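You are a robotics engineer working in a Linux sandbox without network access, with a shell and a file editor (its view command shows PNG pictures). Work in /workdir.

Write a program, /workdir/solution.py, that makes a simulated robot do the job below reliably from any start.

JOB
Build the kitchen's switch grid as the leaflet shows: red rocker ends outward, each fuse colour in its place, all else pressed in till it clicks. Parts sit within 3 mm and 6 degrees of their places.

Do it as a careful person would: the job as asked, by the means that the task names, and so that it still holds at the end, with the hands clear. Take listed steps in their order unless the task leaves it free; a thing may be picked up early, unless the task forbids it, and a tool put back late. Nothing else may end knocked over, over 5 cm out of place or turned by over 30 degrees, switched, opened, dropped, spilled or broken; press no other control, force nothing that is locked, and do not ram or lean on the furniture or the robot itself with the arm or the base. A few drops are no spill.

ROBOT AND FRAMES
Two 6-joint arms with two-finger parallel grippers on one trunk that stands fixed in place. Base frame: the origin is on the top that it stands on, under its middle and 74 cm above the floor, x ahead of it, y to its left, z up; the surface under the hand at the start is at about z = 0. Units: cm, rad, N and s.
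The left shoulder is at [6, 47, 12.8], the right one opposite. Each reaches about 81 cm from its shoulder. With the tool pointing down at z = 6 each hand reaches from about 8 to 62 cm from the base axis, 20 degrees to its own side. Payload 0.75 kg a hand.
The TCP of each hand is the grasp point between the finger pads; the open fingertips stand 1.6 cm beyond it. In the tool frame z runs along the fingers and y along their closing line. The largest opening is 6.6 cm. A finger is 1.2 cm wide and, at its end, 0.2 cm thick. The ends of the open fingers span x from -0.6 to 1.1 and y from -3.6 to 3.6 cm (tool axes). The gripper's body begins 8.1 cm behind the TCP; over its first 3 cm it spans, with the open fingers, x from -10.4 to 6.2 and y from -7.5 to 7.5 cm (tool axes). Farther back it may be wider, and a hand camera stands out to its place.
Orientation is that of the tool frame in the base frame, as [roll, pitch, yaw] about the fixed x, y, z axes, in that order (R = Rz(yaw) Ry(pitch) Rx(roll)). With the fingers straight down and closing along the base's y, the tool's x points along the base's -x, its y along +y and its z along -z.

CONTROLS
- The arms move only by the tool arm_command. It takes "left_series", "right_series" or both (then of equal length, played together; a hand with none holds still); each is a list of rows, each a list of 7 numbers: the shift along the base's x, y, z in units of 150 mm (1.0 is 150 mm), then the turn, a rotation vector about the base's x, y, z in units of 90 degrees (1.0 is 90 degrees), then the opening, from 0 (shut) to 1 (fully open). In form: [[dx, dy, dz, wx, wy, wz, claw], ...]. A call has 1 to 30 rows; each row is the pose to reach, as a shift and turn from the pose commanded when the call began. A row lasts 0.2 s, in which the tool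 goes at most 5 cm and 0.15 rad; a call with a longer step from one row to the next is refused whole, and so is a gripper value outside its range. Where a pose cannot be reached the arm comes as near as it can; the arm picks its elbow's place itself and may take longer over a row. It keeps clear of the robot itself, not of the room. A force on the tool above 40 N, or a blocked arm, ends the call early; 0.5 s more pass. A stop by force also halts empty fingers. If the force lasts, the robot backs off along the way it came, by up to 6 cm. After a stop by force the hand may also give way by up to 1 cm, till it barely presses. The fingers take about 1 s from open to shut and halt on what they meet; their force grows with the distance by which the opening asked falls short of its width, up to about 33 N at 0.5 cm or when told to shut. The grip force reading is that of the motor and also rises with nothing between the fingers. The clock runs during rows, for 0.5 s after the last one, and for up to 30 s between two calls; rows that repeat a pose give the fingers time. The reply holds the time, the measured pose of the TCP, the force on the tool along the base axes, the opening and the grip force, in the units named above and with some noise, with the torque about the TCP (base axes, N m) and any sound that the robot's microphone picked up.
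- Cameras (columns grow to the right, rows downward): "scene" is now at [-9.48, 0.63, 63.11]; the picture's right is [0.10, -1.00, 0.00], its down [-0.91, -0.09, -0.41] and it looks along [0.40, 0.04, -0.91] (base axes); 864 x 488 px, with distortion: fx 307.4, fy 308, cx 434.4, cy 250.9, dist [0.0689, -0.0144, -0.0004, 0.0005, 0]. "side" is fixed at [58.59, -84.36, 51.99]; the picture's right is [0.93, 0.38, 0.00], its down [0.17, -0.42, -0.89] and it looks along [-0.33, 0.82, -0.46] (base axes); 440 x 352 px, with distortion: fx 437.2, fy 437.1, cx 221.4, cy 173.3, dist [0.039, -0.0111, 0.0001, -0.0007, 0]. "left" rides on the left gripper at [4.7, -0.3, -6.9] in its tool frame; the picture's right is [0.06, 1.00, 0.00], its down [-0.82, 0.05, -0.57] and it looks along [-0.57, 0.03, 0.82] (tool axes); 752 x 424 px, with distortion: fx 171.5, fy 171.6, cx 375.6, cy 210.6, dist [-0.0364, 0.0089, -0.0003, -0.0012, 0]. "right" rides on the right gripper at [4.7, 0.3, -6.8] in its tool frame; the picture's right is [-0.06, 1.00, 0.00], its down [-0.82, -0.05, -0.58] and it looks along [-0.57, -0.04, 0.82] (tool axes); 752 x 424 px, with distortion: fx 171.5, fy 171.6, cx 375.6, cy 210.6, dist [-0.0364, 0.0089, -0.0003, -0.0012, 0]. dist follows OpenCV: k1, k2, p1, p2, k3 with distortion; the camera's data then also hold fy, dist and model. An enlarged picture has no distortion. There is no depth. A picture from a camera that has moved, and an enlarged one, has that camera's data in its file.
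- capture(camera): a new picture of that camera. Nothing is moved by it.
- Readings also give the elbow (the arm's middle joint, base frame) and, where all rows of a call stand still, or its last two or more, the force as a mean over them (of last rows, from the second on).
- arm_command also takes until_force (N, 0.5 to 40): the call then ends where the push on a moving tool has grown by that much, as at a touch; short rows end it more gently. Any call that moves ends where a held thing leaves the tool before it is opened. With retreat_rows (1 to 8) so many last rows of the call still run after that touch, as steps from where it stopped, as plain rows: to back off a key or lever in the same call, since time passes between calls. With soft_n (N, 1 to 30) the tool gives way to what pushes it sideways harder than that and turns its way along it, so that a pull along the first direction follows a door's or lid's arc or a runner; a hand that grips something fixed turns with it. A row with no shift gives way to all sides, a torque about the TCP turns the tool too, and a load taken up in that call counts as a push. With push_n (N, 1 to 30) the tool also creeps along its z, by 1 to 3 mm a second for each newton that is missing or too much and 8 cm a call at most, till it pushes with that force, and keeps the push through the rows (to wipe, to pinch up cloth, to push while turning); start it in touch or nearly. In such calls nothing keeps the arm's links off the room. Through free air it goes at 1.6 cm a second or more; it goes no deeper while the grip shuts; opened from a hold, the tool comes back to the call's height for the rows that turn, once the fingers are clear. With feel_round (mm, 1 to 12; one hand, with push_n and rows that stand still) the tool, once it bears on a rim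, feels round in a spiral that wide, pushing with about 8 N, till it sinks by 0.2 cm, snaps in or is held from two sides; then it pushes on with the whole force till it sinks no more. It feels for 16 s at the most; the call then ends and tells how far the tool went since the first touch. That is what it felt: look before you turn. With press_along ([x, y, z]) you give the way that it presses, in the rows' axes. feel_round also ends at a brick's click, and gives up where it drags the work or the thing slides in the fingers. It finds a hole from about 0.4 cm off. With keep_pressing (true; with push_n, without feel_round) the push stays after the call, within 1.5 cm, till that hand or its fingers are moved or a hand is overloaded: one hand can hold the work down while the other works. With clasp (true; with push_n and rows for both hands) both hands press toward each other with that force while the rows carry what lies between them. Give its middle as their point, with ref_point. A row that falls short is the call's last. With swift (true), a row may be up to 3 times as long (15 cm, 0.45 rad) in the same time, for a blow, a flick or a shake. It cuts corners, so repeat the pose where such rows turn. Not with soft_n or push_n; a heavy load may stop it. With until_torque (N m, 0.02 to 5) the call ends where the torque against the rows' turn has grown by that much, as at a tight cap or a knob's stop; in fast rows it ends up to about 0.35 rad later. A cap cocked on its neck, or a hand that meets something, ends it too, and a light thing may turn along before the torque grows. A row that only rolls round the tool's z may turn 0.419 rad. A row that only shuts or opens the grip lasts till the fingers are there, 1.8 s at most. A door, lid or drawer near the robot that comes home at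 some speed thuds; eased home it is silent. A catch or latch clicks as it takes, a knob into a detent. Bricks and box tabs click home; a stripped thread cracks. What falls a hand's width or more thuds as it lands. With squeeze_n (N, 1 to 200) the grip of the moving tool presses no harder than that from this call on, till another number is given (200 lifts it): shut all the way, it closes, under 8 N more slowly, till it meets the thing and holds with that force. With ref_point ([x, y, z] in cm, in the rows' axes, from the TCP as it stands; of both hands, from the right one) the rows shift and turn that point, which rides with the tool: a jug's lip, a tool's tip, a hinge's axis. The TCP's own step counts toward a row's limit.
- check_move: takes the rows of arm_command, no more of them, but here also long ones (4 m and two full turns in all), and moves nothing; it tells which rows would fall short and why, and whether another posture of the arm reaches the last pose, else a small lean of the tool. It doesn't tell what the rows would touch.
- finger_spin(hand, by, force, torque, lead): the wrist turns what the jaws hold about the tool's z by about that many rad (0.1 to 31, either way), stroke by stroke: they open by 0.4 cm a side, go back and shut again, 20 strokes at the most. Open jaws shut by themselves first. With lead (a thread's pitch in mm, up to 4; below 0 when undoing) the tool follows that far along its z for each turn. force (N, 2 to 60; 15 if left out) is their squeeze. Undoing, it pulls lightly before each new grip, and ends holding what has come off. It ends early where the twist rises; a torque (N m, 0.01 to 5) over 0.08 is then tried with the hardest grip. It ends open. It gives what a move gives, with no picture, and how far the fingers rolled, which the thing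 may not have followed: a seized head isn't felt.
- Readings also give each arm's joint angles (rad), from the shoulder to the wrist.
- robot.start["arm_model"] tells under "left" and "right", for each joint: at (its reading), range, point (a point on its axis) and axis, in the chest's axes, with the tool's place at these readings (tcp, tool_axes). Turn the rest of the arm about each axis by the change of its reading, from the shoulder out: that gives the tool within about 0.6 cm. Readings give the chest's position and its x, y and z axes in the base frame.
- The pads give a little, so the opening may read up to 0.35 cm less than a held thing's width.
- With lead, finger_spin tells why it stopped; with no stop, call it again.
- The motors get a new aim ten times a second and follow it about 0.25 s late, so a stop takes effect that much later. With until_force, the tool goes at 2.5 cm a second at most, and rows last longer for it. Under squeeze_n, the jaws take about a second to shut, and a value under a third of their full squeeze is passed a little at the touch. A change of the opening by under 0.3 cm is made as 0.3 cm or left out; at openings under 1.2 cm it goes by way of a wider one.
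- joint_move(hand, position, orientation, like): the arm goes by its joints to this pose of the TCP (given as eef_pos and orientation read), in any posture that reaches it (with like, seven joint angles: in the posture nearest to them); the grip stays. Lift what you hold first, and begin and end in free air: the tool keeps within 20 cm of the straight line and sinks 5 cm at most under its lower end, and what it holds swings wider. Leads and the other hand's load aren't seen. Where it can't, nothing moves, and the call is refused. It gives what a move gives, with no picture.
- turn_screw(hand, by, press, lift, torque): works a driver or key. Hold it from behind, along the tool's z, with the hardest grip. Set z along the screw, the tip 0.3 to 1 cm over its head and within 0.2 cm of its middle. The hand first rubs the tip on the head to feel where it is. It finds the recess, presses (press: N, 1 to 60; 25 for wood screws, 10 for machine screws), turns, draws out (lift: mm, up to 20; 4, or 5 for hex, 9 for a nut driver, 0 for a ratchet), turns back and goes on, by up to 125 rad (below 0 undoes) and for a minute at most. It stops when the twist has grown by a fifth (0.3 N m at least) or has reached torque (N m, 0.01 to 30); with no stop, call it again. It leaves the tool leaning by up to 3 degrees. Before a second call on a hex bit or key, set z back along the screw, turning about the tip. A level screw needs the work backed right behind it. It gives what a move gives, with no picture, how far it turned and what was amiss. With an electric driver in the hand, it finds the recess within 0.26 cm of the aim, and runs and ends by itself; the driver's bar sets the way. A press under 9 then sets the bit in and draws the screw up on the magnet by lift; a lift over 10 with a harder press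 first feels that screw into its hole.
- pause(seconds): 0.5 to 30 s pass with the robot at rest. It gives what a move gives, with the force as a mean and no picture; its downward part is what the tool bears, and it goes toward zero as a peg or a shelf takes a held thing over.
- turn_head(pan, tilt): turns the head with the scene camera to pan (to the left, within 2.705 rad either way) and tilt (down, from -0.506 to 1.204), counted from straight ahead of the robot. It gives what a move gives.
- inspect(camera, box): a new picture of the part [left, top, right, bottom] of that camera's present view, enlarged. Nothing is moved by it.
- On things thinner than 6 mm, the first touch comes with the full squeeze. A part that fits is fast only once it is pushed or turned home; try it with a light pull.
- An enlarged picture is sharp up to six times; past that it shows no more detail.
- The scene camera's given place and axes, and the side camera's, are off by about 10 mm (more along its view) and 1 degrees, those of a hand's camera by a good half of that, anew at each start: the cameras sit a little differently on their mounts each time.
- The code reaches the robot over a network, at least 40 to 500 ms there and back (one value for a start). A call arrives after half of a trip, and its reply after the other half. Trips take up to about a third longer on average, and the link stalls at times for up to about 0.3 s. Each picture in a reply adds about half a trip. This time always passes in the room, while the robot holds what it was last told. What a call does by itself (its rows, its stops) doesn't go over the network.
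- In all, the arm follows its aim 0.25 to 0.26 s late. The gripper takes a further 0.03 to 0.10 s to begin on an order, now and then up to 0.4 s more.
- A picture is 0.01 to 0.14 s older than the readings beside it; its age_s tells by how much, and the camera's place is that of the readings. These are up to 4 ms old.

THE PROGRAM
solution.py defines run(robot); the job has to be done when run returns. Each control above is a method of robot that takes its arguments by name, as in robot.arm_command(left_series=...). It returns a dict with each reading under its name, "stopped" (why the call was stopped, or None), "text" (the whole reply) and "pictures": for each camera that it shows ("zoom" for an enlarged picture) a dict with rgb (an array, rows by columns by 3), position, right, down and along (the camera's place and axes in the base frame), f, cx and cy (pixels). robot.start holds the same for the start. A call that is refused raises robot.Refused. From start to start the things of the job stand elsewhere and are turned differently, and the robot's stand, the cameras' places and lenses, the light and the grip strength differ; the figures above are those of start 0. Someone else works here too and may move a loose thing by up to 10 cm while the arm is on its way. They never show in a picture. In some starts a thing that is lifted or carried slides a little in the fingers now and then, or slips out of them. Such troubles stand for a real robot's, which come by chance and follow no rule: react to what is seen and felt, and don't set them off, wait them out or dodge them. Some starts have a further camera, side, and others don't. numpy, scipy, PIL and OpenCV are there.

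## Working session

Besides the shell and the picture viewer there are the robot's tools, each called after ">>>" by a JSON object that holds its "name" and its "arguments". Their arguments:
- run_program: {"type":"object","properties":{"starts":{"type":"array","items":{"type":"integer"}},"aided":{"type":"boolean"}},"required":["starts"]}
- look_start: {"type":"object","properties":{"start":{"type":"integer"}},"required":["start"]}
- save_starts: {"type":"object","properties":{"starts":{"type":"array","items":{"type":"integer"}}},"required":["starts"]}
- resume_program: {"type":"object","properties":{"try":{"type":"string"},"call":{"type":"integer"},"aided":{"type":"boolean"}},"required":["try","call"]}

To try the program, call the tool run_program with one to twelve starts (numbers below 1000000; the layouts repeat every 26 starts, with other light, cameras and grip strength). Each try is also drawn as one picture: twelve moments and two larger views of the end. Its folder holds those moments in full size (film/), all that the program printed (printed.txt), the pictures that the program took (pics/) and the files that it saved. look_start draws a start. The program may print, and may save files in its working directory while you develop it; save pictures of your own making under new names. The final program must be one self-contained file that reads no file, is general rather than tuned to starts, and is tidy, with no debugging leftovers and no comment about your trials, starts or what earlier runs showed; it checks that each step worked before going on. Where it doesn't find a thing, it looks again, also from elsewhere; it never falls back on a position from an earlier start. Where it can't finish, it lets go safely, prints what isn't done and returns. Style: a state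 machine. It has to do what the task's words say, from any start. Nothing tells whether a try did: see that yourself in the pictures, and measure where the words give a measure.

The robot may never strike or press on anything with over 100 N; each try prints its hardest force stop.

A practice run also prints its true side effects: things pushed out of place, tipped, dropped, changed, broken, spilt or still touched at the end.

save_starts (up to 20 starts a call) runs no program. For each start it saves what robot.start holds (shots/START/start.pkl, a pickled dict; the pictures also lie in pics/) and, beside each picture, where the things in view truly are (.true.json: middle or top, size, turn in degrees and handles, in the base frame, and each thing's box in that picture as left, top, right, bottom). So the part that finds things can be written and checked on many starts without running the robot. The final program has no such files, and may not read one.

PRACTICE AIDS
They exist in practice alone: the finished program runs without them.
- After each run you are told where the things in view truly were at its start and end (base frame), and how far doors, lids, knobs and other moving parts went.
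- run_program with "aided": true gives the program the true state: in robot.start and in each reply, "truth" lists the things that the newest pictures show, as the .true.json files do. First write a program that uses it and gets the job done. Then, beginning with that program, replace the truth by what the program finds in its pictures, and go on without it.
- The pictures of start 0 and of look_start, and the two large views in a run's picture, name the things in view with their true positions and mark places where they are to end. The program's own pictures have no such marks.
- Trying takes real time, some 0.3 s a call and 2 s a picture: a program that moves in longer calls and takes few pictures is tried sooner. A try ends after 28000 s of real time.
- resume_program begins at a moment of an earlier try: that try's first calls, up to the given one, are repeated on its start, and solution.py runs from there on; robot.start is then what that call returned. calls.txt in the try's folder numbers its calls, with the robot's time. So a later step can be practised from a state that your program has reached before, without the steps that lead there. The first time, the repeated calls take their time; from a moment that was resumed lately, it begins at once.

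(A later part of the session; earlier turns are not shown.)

```bash
cd /workdir && cat src/h_plan.py
```

```text
# ---------------------------------------------------------------- planning

DOWN = np.diag([-1.0, 1.0, -1.0])
HOVER = 2.8     # how far behind a grip the hand stops to look
OVERSHOOT = 0.12    # how much deeper than they are aimed the fingers tend to land
EASY = 3.0      # for a plan that costs less, no better one is sought


def pointing_down(x, y, z, yaw=0.0, slant=0.0):
    return pose((x, y, z), rot(EZ * yaw) @ rot(EY * slant) @ DOWN)


class Grip:
    """The pose of the finger tips in a part's frame; seats tells whether the part can be put in like this."""

    def __init__(self, T, width, room, cost, seats, rough=False):
        self.T, self.width, self.opening = T, width, round(min(width + room, 6.6), 2)
        self.cost, self.seats, self.rough = cost, seats, rough

    def changed(self, T, seats):
        return Grip(T, self.width, self.opening - self.width, 0, self.seats and seats)


def fan(middle, line, width, room, widest, cost=0.0, depths=()):
    """Grips about one closing line: the y axis turned by a rotation vector. Without depths the tips stay over the middle, and the grips can seat the part."""
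    grips = []
    for slant, flip in itertools.product(np.radians(np.arange(-widest, widest + 1, 7)), (0, np.pi)):
        R = rot(line) @ rot(EY * slant) @ DOWN @ rot(EZ * flip)
        if not depths:
            grips.append(Grip(pose(middle + R[:, 2] * (0.3, 0.3, 0) + EZ * 0.5 * abs(np.sin(slant)), R),
                              width, room, cost + 5 * slant ** 2 + 1.2 * abs(slant), True))
        grips += [Grip(pose(middle + depth * R[:, 2], R), width, room, cost + 2 * (depths[0] - depth), False) for depth in depths]
    return grips


@functools.lru_cache(maxsize=None)
def grips_for(kind):
    along, across, upright = 0 * EZ, EZ * np.pi / 2, EX * np.pi / 2
    if kind in ('switch', 'holder'):
        bezel, height = (3.4, 3.8) if kind == 'switch' else (2.55, 3.58)
        return (fan((0, 0, 0.56), along, bezel, min(1.3, 4.4 - bezel), 35) + fan((0, 0, 0.12), along, 4.6, 1.3, 140, 0, (0.75, 0.4))
                + fan((0, 0, 0.75), along, bezel, 1.2, 63, 0.6, (0.25,)) + fan((0, 0, 0.12), across, 2.5, 1.3, 140, 0.5, (0.75,))
                + fan((0, 0, height / 2 - 2.4), upright, height, 1.3, 182, 0.5, (0.6, 0.2)))
    if kind in FUSES:
        return (fan((0, 0, 0.25), along, 2.0, 1.2, 35) + fan((0, 0, 0.25), across, 1.4, 1.1, 21, 0.4)
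                + fan((0, 0, 0.5), along, 2.0, 1.2, 140, 0, (0.45, 0.3, 0.15)) + fan((0, 0, 0.5), across, 1.4, 1.2, 140, 0.3, (0.55, 0.3))
                + fan((0, 0, -0.8), upright, 3.6, 1.2, 182, 0.8, (0.35,)))
    if kind == 'grommet':
        lines = np.outer(np.arange(8) * np.pi / 8, EZ)
        return ([grip for line in lines for grip in fan((0, 0, 0.3), line, 2.6, 1.2, 14) + fan((0, 0, 0.45), line, 2.6, 1.2, 182, 0, (0.5, 0.25, 0.05))]
                + fan((0, 0, 0.15), upright, 1.5, 1.3, 182, 0.5, (0.5,)))
    if kind == 'frame':
        places = [((x, 0), along, 2.1) for x in COLUMNS]
        places += [((x, y), across, 3.3) for x in COLUMNS[1:3] for y in (-4.0, -2.2, 2.2, 4.0)]
        return [grip for place, line, width in places for grip in fan((*place, -0.72), line, width, 1.3, 28, 0.15 * np.hypot(*place))]
    places = [((x, 2.3), across, 3.36) for x in COLUMNS[1:3]] + [((x, 2.3), across, 2.08) for x in (-6.36, 6.36)]
    places += [((x, 6.13), along, 2.54) for x in COLUMNS]
    return [grip for place, line, width in places for grip in fan((*place, -0.4), line, width, 1.2, 28, 0.15 * np.hypot(*place))]


def pinches(part):
    """Rough grips from about above, good only for taking a part out of a tight place."""
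    corners, grips = apply(part.T, part.shape.corners), []
    lines = [np.arctan2(axis[1], axis[0]) for axis in part.T[:3, :3].T if abs(axis[2]) < 0.6]
    for line, askew, slant, roll, flip, depth in itertools.product(
            lines, (-0.25, 0, 0.25), (-0.6, -0.3, 0, 0.3, 0.6), (-0.25, 0, 0.25), (0, np.pi), (0.45, 0.1, -0.25)):
        R = rot(EZ * (line + askew - np.pi / 2)) @ rot(EY * slant) @ rot(EX * roll) @ DOWN @ rot(EZ * flip)
        span = (corners - part.middle) @ R[:, 1]
        T = pose(part.middle + R @ (0, (span.max() + span.min()) / 2, depth), R)
        cost = 3 * (abs(askew) + abs(roll) + 0.45 - depth) + abs(slant)
        grips.append(Grip(inv(part.T) @ T, round(np.ptp(span), 1), 0.8, cost, False, rough=True))
    return grips


@functools.lru_cache(maxsize=None)
def finger_points(opening):
    points = []
    for side, back in itertools.product((-1, 1), (0, 0.35, 0.7, 1.2, 1.8, 2.6, 3.8, 5.2, 6.6)):
        xs = np.linspace(-0.5 - 0.372 * back, 0.5 + 0.19 * back + 0.5 * (back > 6), 3)
        points += [(x, side * (opening / 2 + y), -back) for x in xs for y in (0.107 * back, min(0.17 + 0.473 * back, 2.9))]
    return np.array(points)


# Points on the gripper's rail, its two cameras and the wrist, in the tip frame.
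BODY = np.array([(x, y, -back) for x, backs, width in (
    (2.5, (9.2, 12.5), 7.7), (-2.5, (9.2, 12.5), 7.7), (4.9, (8.5,), 1), (6.0, (9.8,), 1), (-4.2, (9.8,), 2.4), (-7.3, (11.5,), 2.4),
    (-10.7, (10.6,), 2.4), (-11.6, (14.5,), 2.4), (4, (15, 18, 22), 3.5), (-4, (18, 22), 3.5))
    for back in backs for y in np.linspace(-width, width, 2 + int(width / 1.6))])
BARE = Relief([])


def headroom(relief, tips, points, margin):
    """For each tip pose: the least height of some points of the hand over what lies within a margin of them."""
    placed = points @ np.swapaxes(tips[..., :3, :3], -1, -2) + tips[..., None, :3, 3]
    return (placed[..., 2] - relief.at(placed, margin)).min(-1)


def steepness(tips, distance=HOVER):
    """The sine of the angle from which the hand's camera sees a point that lies this far ahead of the tips."""
    return tips[..., 2, :3] @ unit(np.array([4.35, 0, -8.5 - distance]))


def awkwardness(arm, relief, tips, opening, lift, daring=0.0):
    """A cost for each tip pose: infinite where the hand cannot be there or that much higher."""
    cost = np.full(len(tips), np.inf)
    k = np.flatnonzero(arm.can_reach(tips) & arm.can_reach(raised(tips, lift)) & (tips[:, 2, 2] < -0.42))
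    k = k[headroom(relief, tips[k], BODY, 1.5 - daring) > 0.9 - daring]
    k = k[headroom(relief, tips[k], finger_points(opening), 0.125 - daring / 4) > 0.02 - daring / 4]
    good = tips[k]
    cost[k] = (0.8 * (headroom(relief, good, finger_points(opening), 0.5) < 0)
               + 0.6 * np.clip(2.5 - headroom(relief, good, BODY, 2.0), 0, 2)
               + 0.4 * ~arm.can_reach(raised(good, lift), 0.08) + 0.3 * ~arm.can_reach(raised(good, lift), 0.2)
               + 0.03 * arm.calibration.rough_angles(good)[:, 5] ** 2 + 0.5 * (1 + good[:, 2, 2]) + np.abs(good[:, 2, 1]))
    return cost


class Plan:
    """An arm takes a part with a grip, and brings it to a seat or else sets it down; goal is the part's pose there."""

    def __init__(self, cost, arm, part, grip, goal, seat=None):
        self.cost, self.arm, self.part, self.grip, self.goal, self.seat = cost, arm, part, grip, goal, seat


def cheapest(plans):
    return min(filter(None, plans), key=lambda plan: plan.cost, default=None)


class Planner:
    """Finds the easiest way to get a part into a seat, or nearer to that; daring narrows the margins."""

    def __init__(self, world, arms, part, daring=0.0):
        self.world, self.arms, self.part, self.daring = world, arms, part, daring
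        self.relief = world.relief(part)
        self.seatings = sorted((way for arm in arms for way in self.ways_in(arm, grips_for(part.kind))), key=lambda plan: plan.cost)

    def burden(self, arm, tips, opening, lift):
        return awkwardness(arm, self.relief, tips, opening, lift, self.daring) + self.world.shunned(tips)

    def costs(self, arm, grips, T, picking):
        """The cost of each grip on the part at this pose, as it is taken there or let go."""
        cost = np.zeros(len(grips))
        for opening in {grip.opening for grip in grips}:
            k = [k for k, grip in enumerate(grips) if grip.opening == opening]
            tips = T @ np.array([grips[j].T for j in k])
            cost[k] = self.burden(arm, tips, opening if picking else grips[k[0]].width + 0.5, 4.0)
            if picking:
                hovers = backed(tips, HOVER)
                clear = (arm.can_reach(hovers, -0.03) & (headroom(self.relief, hovers, BODY, 1.0) > 0.5)
                         & (headroom(self.relief, hovers, finger_points(opening), 0.5 - self.daring / 2) > 0.3)
                         & (headroom(self.relief, backed(tips, HOVER / 2), finger_points(opening), 0) > 0))
                cost[k] += np.where(clear, 2.5 * np.maximum(STEEP + 0.1 - steepness(tips), 0), np.inf)
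        return cost

    def pickings(self, grips, hovering):
        """The cost of each pair of arm and grip that can take the part where it is."""
        costs = {(arm, grip): cost for arm in self.arms
                 for grip, cost in zip(grips, self.costs(arm, grips, self.part.T, True)) if cost < np.inf}
        for arm, grip in costs if hovering else ():
            costs[arm, grip] += 0 if arm is hovering and hovers_at(arm, self.part.T @ grip.T) else 1
        return costs

    def ways_in(self, arm, grips):
        grips, ways = [grip for grip in grips if grip.seats], []
        for seat in self.world.seats(False):
            short = seat.depth + 0.3 if seat.kind == 'plate' else 0.05
            for T in self.world.housing.T @ seat.poses if seat.kind == self.part.kind else ():
                costs = zip(grips, self.costs(arm, grips, raised(T, short), False))
                ways += [Plan(cost + grip.cost, arm, self.part, grip, T, seat) for grip, cost in costs if cost < np.inf]
        return ways

    def direct(self, pickings, seatings):
        due = self.world.open_seats()
        return cheapest(Plan(way.cost + pickings[way.arm, way.grip], way.arm, self.part, way.grip, way.goal, way.seat)
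                        for way in seatings if (way.arm, way.grip) in pickings and way.seat in due)

    def spots(self):
        """Level, roomy places on the table, with a cost for each."""
        points = np.array(list(itertools.product(np.arange(11, 46, 2.0), np.arange(-42, 43, 2.0), [0.0])))
        points[:, 2] = self.relief.at(points)
        room = 2.8 if family_of(self.part.kind) == 'module' else 2.0
        flat = (self.relief.at(points, room) - self.relief.at(points, -room) < 0.05) & (points[:, 2] < BOARD_TOP + 0.05)
        flat &= (self.relief.at(points, room + 1.0) < points[:, 2] + 1.3) & (Relief([], self.world.barred).at(points, 4) == 0)
        points = points[flat]
        crowded = sum(self.relief.at(points, room + more) > points[:, 2] + 1.3 for more in (3, 6))
        return points, 0.4 * crowded + 0.01 * np.linalg.norm(points - self.part.middle, axis=1)

    def stance(self, R):
        """The part's pose on a level top at the origin."""
        return pose((0, 0, -(self.part.shape.corners @ R[2]).min()), R)

    def strain(self, R, grips):
        """A cost for each grip on the part in a stance: infinite where the hand would meet the table."""
        tips = self.stance(R) @ np.array([grip.T for grip in grips]).reshape(-1, 4, 4)
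        fingers = [headroom(BARE, tip, finger_points(grip.opening), 0) for tip, grip in zip(tips, grips)]
        clear = (np.abs(tips[:, 2, 1]) < 0.4) & (headroom(BARE, tips, BODY, 0) > 0.95 - self.daring) & (np.array(fingers) > 0.05)
        return np.where(clear, 0.5 * (1 + tips[:, 2, 2]) + 2 * np.abs(tips[:, 2, 1]), np.inf)

    def setting_down(self, pickings, turns, penalty):
        """The easiest way to put the part elsewhere in one of some stances, such that the work can go on from there."""
        options = sorted(((grip.cost + grip.seats + cost + strain, k, arm, grip) for k, R in enumerate(turns)
                          for ((arm, grip), cost), strain in zip(pickings.items(), self.strain(R, [grip for _, grip in pickings]))
                          if strain < np.inf), key=lambda option: option[0])
        places, best = functools.lru_cache(lambda k: self.places(turns[k])), None
        for cost, k, arm, grip in options[:24]:
            if best is None or penalty + cost + places(k)[1].min(initial=np.inf) < best.cost:
                goals, later = places(k)
                total = penalty + cost + later + self.burden(arm, goals @ grip.T, grip.opening, 5.0)
                if total.min(initial=np.inf) < (np.inf if best is None else best.cost):
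                    best = Plan(total.min(), arm, self.part, grip, goals[total.argmin()])
        return best

    def places(self, R):
        """Poses of the part in a stance on the table, and the cost of going on from each."""
        points, spot_cost = self.spots()
        goals = poses(points[:, None], spin(2, np.arange(18) * np.pi / 9)).reshape(-1, 4, 4) @ self.stance(R)
        later = [cost + self.burden(arm, goals @ grip.T, grip.opening, 5.0) for cost, arm, grip in self.sequels(R)]
        cost = np.repeat(spot_cost, 18) + np.min(later, 0, initial=np.inf)
        return goals[cost < np.inf], cost[cost < np.inf]

    def sequels(self, R):
        """A few ways to take the part from a stance and seat it or turn it further up, as (cost, arm, grip)."""
        if R[2, 2] > 0.99:
            costs = {(way.arm, way.grip): way.cost for way in self.seatings[::-1]}
            return sorted(((cost, *pair) for pair, cost in costs.items()), key=lambda way: way[0])[:6]
        grips = grips_for(self.part.kind)
        costs = self.strain(R, grips) + np.min([self.strain(S, grips) for S in self.righted(R)[:2]], 0) + [grip.cost for grip in grips]
        return [(costs[k] + way.cost, arm, grips[k]) for way in self.seatings[:1] for k in np.argsort(costs)[:2] for arm in self.arms]

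    def righted(self, R):
        """The stances that come next on the way to standing upright."""
        spins = (0, 8, *range(1, 8), *range(9, 16)) if self.part.kind == 'grommet' else (0, 8)
        return [np.eye(3)] if R[2, 2] > -0.15 else [rot(EY * np.pi / 2) @ rot(EZ * k * np.pi / 8) for k in spins]

    def detour(self, pickings, plan):
        """Where that is easier than the plan, stands the part up, lays it on its side or only takes it out into the open."""
        T = self.part.T
        for turns, penalty in (([np.eye(3)], 2), (self.righted(T), 6), ([toppled(self.part.kind, T)], 9)):
            if not plan or plan.cost > penalty + 1:
                plan = cheapest([plan, self.setting_down(pickings, turns, penalty)])
        return plan

    def best(self, hovering=None):
        """hovering is the arm that is over the part already, if one is."""
        pickings = self.pickings(grips_for(self.part.kind), hovering)
        plan = self.direct(pickings, self.seatings)
        if self.part.kind in World.LARGE:
            return plan
        plan = self.detour(pickings, plan)
        if not plan or plan.cost > 13:
            pinchings = self.pickings(pinches(self.part), hovering)
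            plan = cheapest([plan, self.setting_down(pinchings, [toppled(self.part.kind, self.part.T)], 11)])
        return plan

    def onward(self, arm, grip):
        """The way on for the part, which the arm holds like this."""
        pickings = {(arm, grip): 0.0}
        plan = self.direct(pickings, self.ways_in(arm, [grip]))
        return plan if plan or self.part.kind in World.LARGE else self.detour(pickings, None)


def hovers_at(arm, goal):
    distance, angle = gap(arm.tip, backed(goal, HOVER))
    return distance < 1.6 and angle < 0.3


def easiest(arms, relief, point, distance, yaws, opening):
    """An arm and a pose of its tips that points at a point from this distance and from about above; the first yaws are liked best."""
    turns = np.array([rot(EZ * yaw) @ rot(EY * slant) @ DOWN for yaw in yaws for slant in (0, -0.2, 0.2, -0.4, 0.4, -0.6, 0.6)])
    tips = backed(poses(point, turns), distance)
    liking = 2 * np.abs(tips[:, 2, 0]) + 8 * np.maximum(STEEP + 0.15 - steepness(tips, distance), 0) + 0.02 * np.arange(len(tips))
    costs = np.array([awkwardness(arm, relief, raised(tips, 0.9), opening, 2.0, 0.5) + liking for arm in arms])
    if costs.min() == np.inf:
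        return None, None
    row, column = np.unravel_index(costs.argmin(), costs.shape)
    return arms[row], tips[column]


def hand_points(arm):
    """Points on the hand and on what it holds."""
    held = [] if arm.held is None else [apply(arm.held.T, arm.held.shape.edges[0][::5])]
    return np.vstack([finger_points(round(arm.width, 1))[::2], BODY, *held])


def beside(arm, relief, T):
    """A pose of the tips to one side of this one, from which the camera sees past a large thing in the hand."""
    shifts = [(*(T[:2, :2] @ rot(EZ * angle)[:2, 1] * 11), 0.6) for angle in (0, np.pi, 0.6, -0.6, np.pi + 0.6, np.pi - 0.6)]
    tips = poses(T[:3, 3] + shifts, T[:3, :3])
    free = 3 * (headroom(relief, tips, hand_points(arm), 2.5) > 1) + 3 * arm.can_reach(tips) + 0.5 * arm.can_reach(tips, 0.1)
    return tips[np.argmax(free - 0.1 * np.linalg.norm(tips[:, :2, 3] - (T @ arm.held.T)[:2, 3], axis=1))]


def climb(arm, T, height):
    """Tip poses that lead up from a pose to a height: straight up, and aside only where the joints demand it."""
    if height < T[2, 3] + 0.3:
        return []
    steps = np.array([raised(T, rise) for rise in np.linspace(0.3, height - T[2, 3], 30)])
    straight = list(steps[np.logical_and.accumulate(arm.can_reach(steps, -0.04))][-1:])
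    if straight and straight[0][2, 3] > height - 0.01:
        return straight
    outward = unit((T[:3, 3] - arm.chain.shoulder) * (1, 1, 0))
    options = poses(steps[-1, :3, 3] + np.outer(sorted(np.arange(-12, 12.1, 0.5), key=abs), outward), T[:3, :3])
    return straight + list(options[arm.can_reach(options, -0.03)][:1])


def way_to(arm, relief, goal):
    """Tip poses that lead from where the arm is to the goal, high enough over everything."""
    start, points = arm.tip, hand_points(arm)
    for margin, detour, height in itertools.product((1.5, 0.5), ([], [pointing_down(27, 22 * arm.side, 22)]), range(4, 23, 2)):
        up, down = [start, *climb(arm, start, height)], [goal, *climb(arm, goal, height)]
        q = arm.calibration.rough_angles(np.array([up[-1], *detour, down[-1]]))
        tips = np.array([arm.calibration.tip(angles) for a, b in zip(q, q[1:]) for angles in np.linspace(a, b, 30)])
        if headroom(relief, tips, points, margin).min() > 1.7:
            return [*up[1:], *detour, *down[::-1]]
    return [*climb(arm, start, 16), *climb(arm, goal, 16)[::-1], goal]
```

```bash
cd /workdir && sed -n 1,260p src/i_job.py
```

```text
# ---------------------------------------------------------------- the job

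HOUSING_PLAY = np.diag([0.3, 0.3, 0.02, 0.002, 0.002, 0.02]) ** 2
IN_FINGERS = np.array([0.2, 0.07, 0.2, 0.02, 0.04, 0.02])     # how far a part may sit from where it was gripped
SLIDES = [*(pose(way * axis) for axis in (EX, EZ) for way in (-0.35, 0.35)), *(turn(EY, angle) for angle in (-0.35, -0.15, 0.15, 0.35))]
DITHER = 0.12 * np.array([0 * EX, 0 * EX, 0 * EX, EX, EY, -EX, -EY])


class Job:
    """A state machine: each state is a method that does one step, checks it and returns the next state."""

    def __init__(self, robot):
        self.robot = robot
        self.arms = [Arm(robot, hand) for hand in ('left', 'right')]
        self.world = World(robot, self.arms)
        self.plan = self.lost_at = self.gripped = None
        self.after_trouble, self.visits = self.begin, collections.Counter()

    def step(self, state):
        """Runs a state and returns the next one, or None where too many have passed without a part going home."""
        self.visits[state.__name__] += 1
        if sum(self.visits.values()) > 200 or self.visits[self.after_trouble.__name__] > 12:
            return None
        try:
            return state()
        except Exception as trouble:
            print(f'{state.__name__}: {trouble}')
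            dev_trouble(trouble)  # dev
            return self.after_trouble

    # ------------------------------------------------------------ helpers

    @property
    def arm(self):
        return self.plan.arm

    def tip_for(self, height=0.0):
        """The pose of the tips that has the held part this high over its goal."""
        return raised(self.plan.goal, height) @ inv(self.arm.held.T)

    def place_of_foot(self):
        """How far the held part's foot is from where it is to end."""
        foot = (0, 0, self.arm.held.shape.low[2])
        return apply(self.arm.tip @ self.arm.held.T, foot) - apply(self.plan.goal, foot)

    def travel(self, arm, goal, opening=None):
        for other in self.arms:
            if other is not arm:
                self.park(other)
        way = way_to(arm, self.world.relief(), goal)
        if opening is not None:
            arm.claw = min(opening / arm.FULL_OPENING, 1.0)
        try:
            arm.move(*way, pace=arm.FAST)
        except Trouble:
            self.world.fumbles.append(goal)
            raise

    def park(self, arm):
        rest = pointing_down(24, 45 * arm.side, 24)
        if gap(arm.tip, rest)[0] > 4:
            arm.move(*(way_to(arm, self.world.relief(), rest) if self.world.stands else [rest]), pace=arm.FAST)

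    def look(self, arm, point, zoom=1.8):
        view = arm.look(apply(inv(arm.tip), point), zoom)
        self.world.orient(arm, view, self.world.landmarks())
        return view

    def still_holds(self):
        """Tells whether the part is between the fingers, and notes where it fell if not."""
        arm, held = self.arm, self.arm.held
        if arm.width < 0.6:
            arm.held, self.lost_at = None, arm.tip[:3, 3] * (1, 1, 0)
            if held.kind in World.LARGE:
                T = arm.tip @ held.T
                self.world.add(Thing(held.kind, level(*T[:2, 3], 2.5, heading(T))))
        return arm.held is not None

    def check_hold(self, view):
        """Measures how the part sits in the fingers, and tells whether that is as planned."""
        arm, held, grip = self.arm, self.arm.held, self.plan.grip
        if not self.still_holds():
            raise Trouble(f'the {held.kind} has slipped out')
        others = [arm.in_view()[0], *self.world.landmarks(), *self.world.loose]
        axes = np.kron(np.eye(2), arm.tip[:3, :3])
        give = axes @ np.diag(IN_FINGERS ** -2) @ axes.T

        def fitted(T):
            return Fit(view, [(held.shape, arm.tip @ T)], arm.tip @ T, others, (9, 6, 3, 2), give, 500)

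        fit = fitted(self.gripped)
        first = fit.support  # dev
        if fit.support < 0.45 or gap(fit.T, arm.tip @ self.gripped)[1] > 0.04:
            slid = max((fitted(slide @ self.gripped) for slide in SLIDES), key=lambda f: f.support)
            if slid.support > 1.2 * fit.support + 0.05:
                fit = fitted(inv(arm.tip) @ slid.T)
                self.gripped = inv(arm.tip) @ fit.T
        print('    hold sup %.2f (%.2f) n %d' % (fit.support, first, fit.count), (offset(inv(arm.tip) @ fit.T, held.T) * (10, 10, 10, 57, 57, 57)).round(1))  # dev
        dev_picture(view, [(held.shape, fit.T), *self.world.landmarks()], others[:1], 'hold')  # dev
        seen = fit.support > (0.1 if held.kind in FUSES else 0.19)
        if seen:
            arm.held = Thing(held.kind, inv(arm.tip) @ fit.T, held.sure)
        if seen and len(kin_of(held.kind)) > 1 and not held.sure:
            known = identified(view, Sighting(view, held.kind, fit.T, others, 0.2, 4 * give), others, Thing(held.kind, fit.T))
            if known.kind != held.kind or gap(known.T, fit.T)[1] > 1:
                self.gripped = inv(arm.tip) @ known.T
                arm.held = Thing(known.kind, self.gripped)
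            arm.held.sure = known.sure
        distance, angle = gap(inv(arm.held.T), grip.T)
        if seen and arm.held.kind == held.kind and distance < 0.55 and angle < 0.2:
            return True
        self.plan.grip = grip.changed(inv(arm.held.T), seen and inv(arm.held.T)[2, 2] < -0.75)
        return False

    def sight_seat(self, view):
        """Corrects the goal by the housing as this view shows it, and tells whether it does."""
        world, plan = self.world, self.plan
        if plan.seat.kind == 'plate' and self.arm.held:
            view.white = SHADED
        elif plan.seat.kind in World.LARGE:
            world.orient(self.arm, view, [thing for thing in world.large.values() if thing is not world.housing])
        motion = world.orient(self.arm, view, [world.housing, *world.seated()], HOUSING_PLAY)
        if motion is not None:
            T = motion @ world.housing.T
            print('    housing', (offset(T, world.housing.T) * (10, 10, 10, 57, 57, 57)).round(1))  # dev
            plan.goal, world.housing.T = plan.seat.nearest(T, plan.goal), level(*T[:2, 3], 0, heading(T))
        return motion is not None

    def seat_view(self, height):
        """A view of the point this high over the goal, wide enough to show the housing too."""
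        point, kind = apply(inv(self.arm.tip), raised(self.plan.goal, height)[:3, 3]), self.plan.seat.kind
        return self.arm.look(point, 1.3 if kind in ('grommet', *World.LARGE) else 1.8)

    def peck(self, shift):
        """Lowers the part lightly onto its seat, and tells whether it enters."""
        arm, seat = self.arm, self.plan.seat
        for deeper in (0.5, 0.95):
            arm.move(shifted(self.tip_for(seat.depth - deeper), shift), force=-2.0 * EZ, pace=arm.SLOW)
            *aside, height = self.place_of_foot()
            print('    peck', deeper, (self.place_of_foot() * 10 - (0, 0, 10 * seat.depth)).round(1), arm.force)  # dev
            if height < max(seat.depth - 0.5, seat.depth / 2):
                return True
            if arm.force[2] > 6 and np.hypot(*aside) > 0.12:
                break
        return False

    def push(self, goal, most):
        """Pushes straight down at a pose of the tips, harder and harder, till something clicks or goes amiss."""
        arm, force, more = self.arm, 0.0, 7.0
        with contextlib.suppress(Trouble):
            while not arm.clicked and more > 1.5 and force < most:
                force += more
                arm.move(goal, force=-force * EZ, pace=arm.SLOW)
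                print('    push %d' % force, (offset(arm.tip, goal) * (10, 10, 10, 57, 57, 57)).round(1), arm.force, arm.width)  # dev
                *aside, height = offset(arm.tip, goal)[:3]
                if np.hypot(*aside) > 0.45 or not -0.5 < height < self.plan.seat.play + (0.3 if force > 10 else 0.7):
                    break
                more = min(7.0, (most - np.linalg.norm(arm.force)) / 1.4)

    def let_go(self):
        """Opens the fingers as wide as there is room for, and draws them out."""
        arm, held = self.arm, self.arm.held
        relief = self.world.relief()
        if held.kind in World.LARGE:
            relief = Relief([(held.shape, arm.tip @ held.T)], relief.heights)
        openings = [round(min(arm.width + room, 6.6), 1) for room in (2.4, 1.6, 1.1, 0.7)]
        free = [opening for opening in openings if headroom(relief, arm.tip, finger_points(opening), 0.125) > -0.05]
        arm.held = None
        arm.move(arm.tip, arm.tip, (free + openings[-1:])[0], raised(backed(arm.tip, 1.0), 2.2), touching=True)

    def lower(self):
        """Brings the held part down to its goal on the table, and leaves it there."""
        plan, arm = self.plan, self.arm
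        arm.move(self.tip_for(0.6))
        arm.move(self.tip_for(), force=-1.5 * EZ, pace=arm.SLOW)
        print('    down', (offset(arm.tip, self.tip_for()) * (10, 10, 10, 57, 57, 57)).round(1), arm.force)  # dev
        part = Thing(arm.held.kind, pose((*(arm.tip @ arm.held.T)[:2, 3], plan.goal[2, 3]), plan.goal[:3, :3]), arm.held.sure)
        try:
            self.let_go()
        finally:
            self.world.add(part)

    def fill_seat(self):
        self.plan.seat.filled = True
        self.visits.clear()
        return self.choose

    # ------------------------------------------------------------ states: getting ready

    def begin(self):
        """Clears the view and maps the table; each new try is made with the head turned otherwise."""
        for arm in self.arms:
            self.park(arm)
        self.robot.turn_head(pan=0.08 * (self.visits['begin'] // 2) * (-1) ** self.visits['begin'], tilt=1.0)
        self.world.map_table()
        self.world.map_surroundings()
        self.world.survey()
        self.after_trouble = self.calibrate
        return self.calibrate

    def calibrate(self):
        """Measures, from a few poses over the table, where each hand's camera and fingers truly are."""
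        for arm in self.arms[::-1]:
            views, shift = [], 2.0 * (self.visits['calibrate'] - 1)
            for x, y, yaw, slant in ((26, 27, -0.3, 0), (24, 20, -1.8, 0.35), (24, 22, 0.7, -0.45), (21, 14, -0.6, 0)):
                self.travel(arm, pointing_down(x, (y + shift) * arm.side, 15, yaw * arm.side, slant), arm.FULL_OPENING)
                views.append(arm.look((0, 0, 4), 1.5))
            arm.find_fingers(views)
            oriented = 0
            for view in views:
                arm.calibration.travelled(1.5)
                oriented += self.world.orient(arm, view, self.world.landmarks()) is not None
            if oriented < 2:
                raise Trouble(f'the {arm.hand} camera does not show the boards')
        self.after_trouble = self.recover
        return self.choose

    # ------------------------------------------------------------ states: fetching a part

    def choose(self):
        """Picks the part to go on with, first one that lies on the housing, and plans its way."""
        if not self.world.open_seats():
            return None
        parts = self.world.candidates()
        if not parts:
            return self.search
        for group, daring in itertools.product((list(filter(self.world.on_housing, parts)), parts), (0.0, 0.5, 1.0)):
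            self.plan = None
            for part in group:
                if not self.plan or self.plan.cost > EASY:
                    self.plan = cheapest([self.plan, Planner(self.world, self.arms, part, daring).best()])
            if self.plan:
                return self.approach
        return self.look_closer

    def look_closer(self):
        """Looks at a part from above, where it cannot be taken as it was seen from afar or is to be taken from the side."""
        plan, parts = self.plan, self.world.candidates()
        if plan:
            part, arms, yaw = plan.part, [plan.arm], heading(plan.part.T @ plan.grip.T @ pose(R=DOWN))
        else:
            part, arms, yaw = parts[self.visits['look_closer'] % len(parts)], self.arms, self.visits['look_closer']
        yaws = yaw + self.world.missed(part) + np.array([0, 0.7, -0.7, 1.5, -1.5, 3])
        arm, tip = easiest(arms, self.world.relief(), part.middle, 5, yaws, 6.6)
        if arm:
            self.travel(arm, tip, 6.6)
            self.examine(arm, part)
        part.measured = True
        return self.rethink(part, None) if plan else self.choose

    def examine(self, arm, part):
        if not self.world.examine(self.look(arm, part.middle, 1.3 if part.kind in World.LARGE else 1.8), part, arm.in_view()):
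            self.world.misses.append(part.middle)
            part.sure = part.measured = False
            raise Trouble(f'the {part.kind} is not where it was')

    def rethink(self, part, hovering):
        """Plans anew for a part that has been looked at, and returns the state to go on with."""
```

```bash
cd /workdir && sed -n 260,510p src/i_job.py; cat dev/full.py dev/build.py dev/head.txt
```

```text
        """Plans anew for a part that has been looked at, and returns the state to go on with."""
        if all(seat.kind != part.kind for seat in self.world.open_seats()):
            return self.choose
        self.plan = next(filter(None, (Planner(self.world, self.arms, part, daring).best(hovering) for daring in (0.0, 0.5, 1.0))), None)
        return self.approach if self.plan else self.choose

    def approach(self):
        """Hovers over the part, takes a close look at it and adapts the plan to that."""
        plan, arm, part = self.plan, self.arm, self.plan.part
        dev_plan(plan)  # dev
        if steepness(part.T @ plan.grip.T) < STEEP and not part.measured:
            return self.look_closer
        self.travel(arm, backed(part.T @ plan.grip.T, HOVER), plan.grip.opening)
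        kind, before = part.kind, part.T
        self.examine(arm, part)
        distance, angle = gap(part.T, before)
        if part.kind == kind and distance < 0.35 and angle < 0.1:
            return self.grasp
        if self.rethink(part, arm) == self.choose:
            return self.choose
        goal = part.T @ self.plan.grip.T
        if not hovers_at(self.arm, goal):
            if self.visits['approach'] < 4 * (self.visits['grasp'] + 1):
                return self.approach
            self.travel(self.arm, backed(goal, HOVER), self.plan.grip.opening)
        dev_plan(self.plan)  # dev
        return self.grasp

    def grasp(self):
        """Takes the part, and checks by the opening that it is held as meant."""
        plan, arm, part, grip = self.plan, self.arm, self.plan.part, self.plan.grip
        goal, width = part.T @ grip.T, None
        self.world.fumbles.append(goal)
        part.measured = False
        arm.move(grip.opening, backed(goal, HOVER - 0.8))
        arm.move(backed(goal, OVERSHOOT))
        print('    landed', (offset(inv(goal) @ arm.tip, np.eye(4)) * (10, 10, 10, 57, 57, 57)).round(1), arm.force)  # dev
        for _ in range(2):
            aside, across, deeper = apply(inv(goal), arm.tip[:3, 3])
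            if deeper > -0.5 and max(abs(aside) / 0.25, abs(across) / 0.35, -deeper / 0.18, deeper / 0.25) > 1:
                arm.correct(backed(goal, OVERSHOOT * (deeper > 0)))
                print('    again ', (offset(inv(goal) @ arm.tip, np.eye(4)) * (10, 10, 10, 57, 57, 57)).round(1), arm.force)  # dev
        if apply(inv(goal), arm.tip[:3, 3])[2] > -0.4:
            arm.move(0.0, hold=1)
            width = arm.width
            print('    width %.2f of %.2f' % (arm.width, grip.width), (offset(inv(goal) @ arm.tip, np.eye(4)) * (10, 10, 10, 57, 57, 57)).round(1))  # dev
        if width is None or not (0.7 if grip.rough else grip.width - 0.4) < width < grip.width + 0.3:
            part.sure = False
            arm.move(grip.opening, backed(arm.tip, HOVER), touching=True)
            return self.choose
        self.world.fumbles.pop()
        self.world.remove(part)
        self.gripped = shifted(inv(grip.T), offset(inv(arm.tip) @ part.T, inv(grip.T))[:3] * (1, 0, 1))
        arm.held = Thing(part.kind, self.gripped, part.sure)
        self.visits['replan'] = self.visits['line_up'] = 0
        return self.line_up if plan.seat else self.set_down

    def replan(self):
        """Finds a new way for the part that is in the hand; if there is none, it goes back where it was."""
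        arm, grip, part = self.arm, self.plan.grip, Thing(self.arm.held.kind, self.plan.part.T)
        plans = (Planner(self.world, self.arms, part, daring).onward(arm, grip) for daring in (0.0, 0.5, 1.0))
        self.plan = next(filter(None, plans), Plan(0, arm, part, grip, part.T))
        dev_plan(self.plan)  # dev
        return self.line_up if self.plan.seat else self.set_down

    def set_down(self):
        """Puts the part on the table, to take it again in a better way."""
        self.travel(self.arm, self.tip_for(2.5))
        if not self.check_hold(self.look(self.arm, self.arm.tip[:3, 3], 1.6)) and self.visits['replan'] < 2:
            return self.replan
        self.lower()
        return self.choose

    # ------------------------------------------------------------ states: putting a part in

    def line_up(self):
        """Brings the part to just over its seat, stage by stage and by sight."""
        plan, arm, seat = self.plan, self.arm, self.plan.seat
        if self.visits['line_up'] > 4:
            plan.grip = plan.grip.changed(inv(arm.held.T), False)
            return self.replan
        large, stages = seat.kind in World.LARGE, list(seat.stages)
        if large:
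            self.travel(arm, beside(arm, self.world.relief(), self.tip_for(stages[0])))
            if not self.sight_seat(arm.look((0, 0, 0), 1.0)):
                raise Trouble('the housing is not where it was')
            arm.move(self.tip_for(stages[0]))
        else:
            self.travel(arm, self.tip_for(stages[0]))
        for looks in range(len(stages) + 3):
            view = self.seat_view(seat.depth)
            if not self.sight_seat(view) and not large and (looks == 0 or seat.kind != 'grommet'):
                raise Trouble('the housing is not where it was')
            if not self.check_hold(view):
                return self.replan
            print('    over', (offset(arm.tip @ arm.held.T, raised(plan.goal, stages[0])) * (10, 10, 10, 57, 57, 57)).round(1))  # dev
            in_line = np.hypot(*self.place_of_foot()[:2]) < 0.3 and gap(arm.tip, self.tip_for())[1] < (0.02 if large else 0.04)
            if in_line and len(stages) == 1:
                break
            if len(stages) > 1 and (in_line or not large or looks > 1):
                stages.pop(0)
            arm.move(self.tip_for(stages[0]))
        return self.lay_plate if seat.kind == 'plate' else self.insert

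    def insert(self):
        """Lowers the part into its seat; where it lands on the rim, it is lifted and aimed again."""
        arm, seat, bias = self.arm, self.plan.seat, np.zeros(3)
        arm.clicked = False
        for dither, coming in zip(DITHER, np.roll(DITHER, -1, 0)):
            if self.peck(bias + dither):
                return self.push_home
            bias -= 0.5 * (self.place_of_foot() - dither) * (1, 1, 0)
            arm.move(shifted(self.tip_for(seat.stages[-1]), bias + coming))
        if self.visits['line_up'] > 2:
            arm.feel_round(4, 8)
            print('    felt', (self.place_of_foot() * 10 - (0, 0, 10 * seat.depth)).round(1), arm.force)  # dev
            if self.place_of_foot()[2] < max(seat.depth - 0.5, seat.depth / 2):
                return self.push_home
            arm.move(raised(arm.tip, 1.0), touching=True)
        return self.line_up

    def push_home(self):
        """Pushes the part in with the fingers that hold it; only the fuse carriers go in without a click."""
        arm, seat = self.arm, self.plan.seat
        self.push(self.tip_for(), 7 if seat.kind in FUSES else 37)
        height = self.place_of_foot()[2]
        if not -0.45 < height < seat.play and not (arm.clicked and height < 1.0):
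            arm.move(raised(arm.tip, max(seat.depth + 0.6 - height, 0.5)), touching=True)
            return self.line_up
        self.visits['press'] = 0
        self.let_go()
        return self.fill_seat() if arm.clicked else self.check_seat

    def lay_plate(self):
        """The fingers reach through the plate's windows, so it is only started on the bezels and then let fall."""
        arm, seat, bias = self.arm, self.plan.seat, np.zeros(3)
        arm.clicked = False
        for _ in range(6):
            arm.move(shifted(self.tip_for(seat.depth - 0.45), bias), force=-2.0 * EZ, pace=arm.SLOW)
            print('    peck', (offset(arm.tip @ arm.held.T, raised(self.plan.goal, seat.depth)) * (10, 10, 10, 57, 57, 57)).round(1), arm.force)  # dev
            miss = self.place_of_foot() * (1, 1, 0)
            if np.linalg.norm(miss) < 0.09:
                break
            bias -= 0.5 * miss
            arm.move(shifted(self.tip_for(seat.stages[-1]), bias))
        if np.linalg.norm(miss) >= 0.09 or self.visits['lay_plate'] % 2 == 0:
            arm.feel_round(3, 8)
            print('    felt', (offset(arm.tip @ arm.held.T, raised(self.plan.goal, seat.depth)) * (10, 10, 10, 57, 57, 57)).round(1), arm.force)  # dev
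        self.visits['press'] = 0
        self.let_go()
        return self.check_seat

    def check_seat(self):
        """Looks whether a part that has not clicked is in its seat, and if so how it is to go on."""
        plan, arm, seat, world = self.plan, self.arm, self.plan.seat, self.world
        view = self.seat_view(0)
        self.sight_seat(view)
        others, spread = [*arm.in_view(), *world.landmarks()], (0.2, 0.2, 0.3, 0.04, 0.04, 0.04)
        part = max((Sighting(view, seat.kind, raised(plan.goal, height), others, 0.3, spread) for height in (0.1, 0.5, 0.9)), key=lambda s: s.score)
        step = offset(part.T, plan.goal)
        print('    seat sup %.2f q%.2f' % (part.fit.support, part.quality), (step * (10, 10, 10, 57, 57, 57)).round(1))  # dev
        dev_picture(view, [part], others, 'seat')  # dev
        seen = part.cover.share(FUSES[seat.kind]) > 0.35 if seat.kind in FUSES else part.fit.support > 0.2
        if not seen:
            self.lost_at = plan.goal[:3, 3] * (1, 1, 0)
            if seat.kind in World.LARGE:
                world.add(Thing(seat.kind, raised(plan.goal, seat.depth)))
            raise Trouble(f'the {seat.kind} is not in its seat')
        if np.hypot(*step[:2]) < 0.4 and step[2] < seat.play + 0.15 and lean(part.T) < 0.12:
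            if seat.kind in FUSES or (self.visits['press'] >= 2 and self.visits['check_seat'] > 8):
                return self.fill_seat()
            if self.visits['press'] < 2:
                return self.press
        world.add(Thing(seat.kind, part.T, True))
        return self.choose

    def press(self):
        """Presses the part home with the shut fingers, the second time as hard as the arm allows."""
        plan, arm, kind = self.plan, self.arm, self.plan.seat.kind
        point = {'switch': (0, -1.45, BEZEL_TOP), 'holder': (0, 1.08, BEZEL_TOP)}.get(kind, (0, 0, SHAPES[kind].high[2]))
        yaws = heading(plan.goal) + np.pi * (np.round((heading(arm.tip @ pose(R=DOWN)) - heading(plan.goal)) / np.pi) + np.arange(2))
        _, goal = easiest([arm], self.world.relief(), apply(plan.goal, point), 0, yaws, 0.0)
        goal = pose(apply(plan.goal, point), (arm.tip if goal is None else goal)[:3, :3])
        goal = raised(goal, 0.5 * abs(goal[2, 0]))
        arm.move(raised(arm.tip, 0.5), 0.0, raised(goal, 3.2))
        arm.settle(raised(goal, 1.3), 0.2)
        self.push(goal, 37 if self.visits['press'] < 2 else 48)
        arm.move(raised(arm.tip, 3.0), 4.0, touching=True)
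        return self.fill_seat() if arm.clicked else self.check_seat

    # ------------------------------------------------------------ states: after trouble, and at the end

    def recover(self):
        """Takes the hands out of the way and looks at everything again."""
        for arm in self.arms:
            if arm.tip[2, 3] < 12:
                arm.move(*([] if arm.held else [min(arm.width + 0.8, 6.6)]), raised(arm.tip, 3.5), touching=True)
            if arm.held:
                arm.move(0.0, hold=1)
                self.still_holds()
            self.park(arm)
        for thing in list(self.world.large.values()):
            if 'board' not in thing.kind and not self.world.follow(thing):
                print(f'the {thing.kind} is not to be seen')
        if any(arm.held for arm in self.arms):
            return self.replan
        self.world.survey()
        return self.choose if self.lost_at is None else self.search

    def search(self):
        """Looks with the hands' cameras for parts that the scene camera does not show, first where one was lost."""
        world, housing = self.world, self.world.housing.T[:3, 3]
        points = [housing, housing + (12, 0, 0), *((x, y, 0) for y in (18, -18, 36, -36, 0) for x in (40, 18))]
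        points, self.lost_at = points if self.lost_at is None else [self.lost_at, *points], None
        for point in np.array(points, float):
            arm, tip = easiest(self.arms, world.relief(), point, 15, self.visits['search'] - 1 + np.array([0, 0.8, -0.8, 3]), 6.6)
            if arm:
                self.travel(arm, tip, 6.6)
                world.adopt(world.parts_in(self.look(arm, point, 1.7), point[:2], (13, 13), arm.in_view(), True))
                if world.candidates():
                    return self.choose
        world.misses.clear()
        raise Trouble(f'no {world.open_seats()[0].kind} is to be found')

    def finish(self):
        """Puts back what is still in a hand, takes the hands away and tells what is not done."""
        for arm in self.arms:
                if arm.held:
                    self.plan.goal = self.plan.part.T
                    self.travel(arm, self.tip_for(2.5))
                    self.lower()
                self.park(arm)
        missing = [seat.kind for seat in self.world.seats(False)]
        print('not in place: ' + ', '.join(missing) if missing else 'the switch grid is built')


def run(robot):
    cv2.setNumThreads(1)
    job = Job(robot)
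    state = job.begin
    while state:
        state = job.step(state)
    job.finish()
import sys; sys.path.insert(0,'/workdir/dev')
from lib import *
def run(robot):
    robot=DEV['robot']=Logged(robot); dev_run(robot,tmax=950)
# concatenates src/*.py without the dev lines
import glob,sys
text=''.join(open(f).read() for f in sorted(glob.glob('/workdir/src/*.py')))
text='\n'.join(l for l in text.split('\n') if not l.endswith('# dev'))
head=open('/workdir/dev/head.txt').read()
open(sys.argv[1] if len(sys.argv)>1 else '/workdir/solution.py','w').write(head+text)
"""Builds the switch grid: grommets, frame, switches, fuse holders, fuse carriers and cover plate, in this order.

Everything is found by fitting its shape to pictures. A planner picks arm and grip, and stands a part up on the
table first where it cannot be put in as it lies. The state machine is the class Job, at the end of the file."""
```

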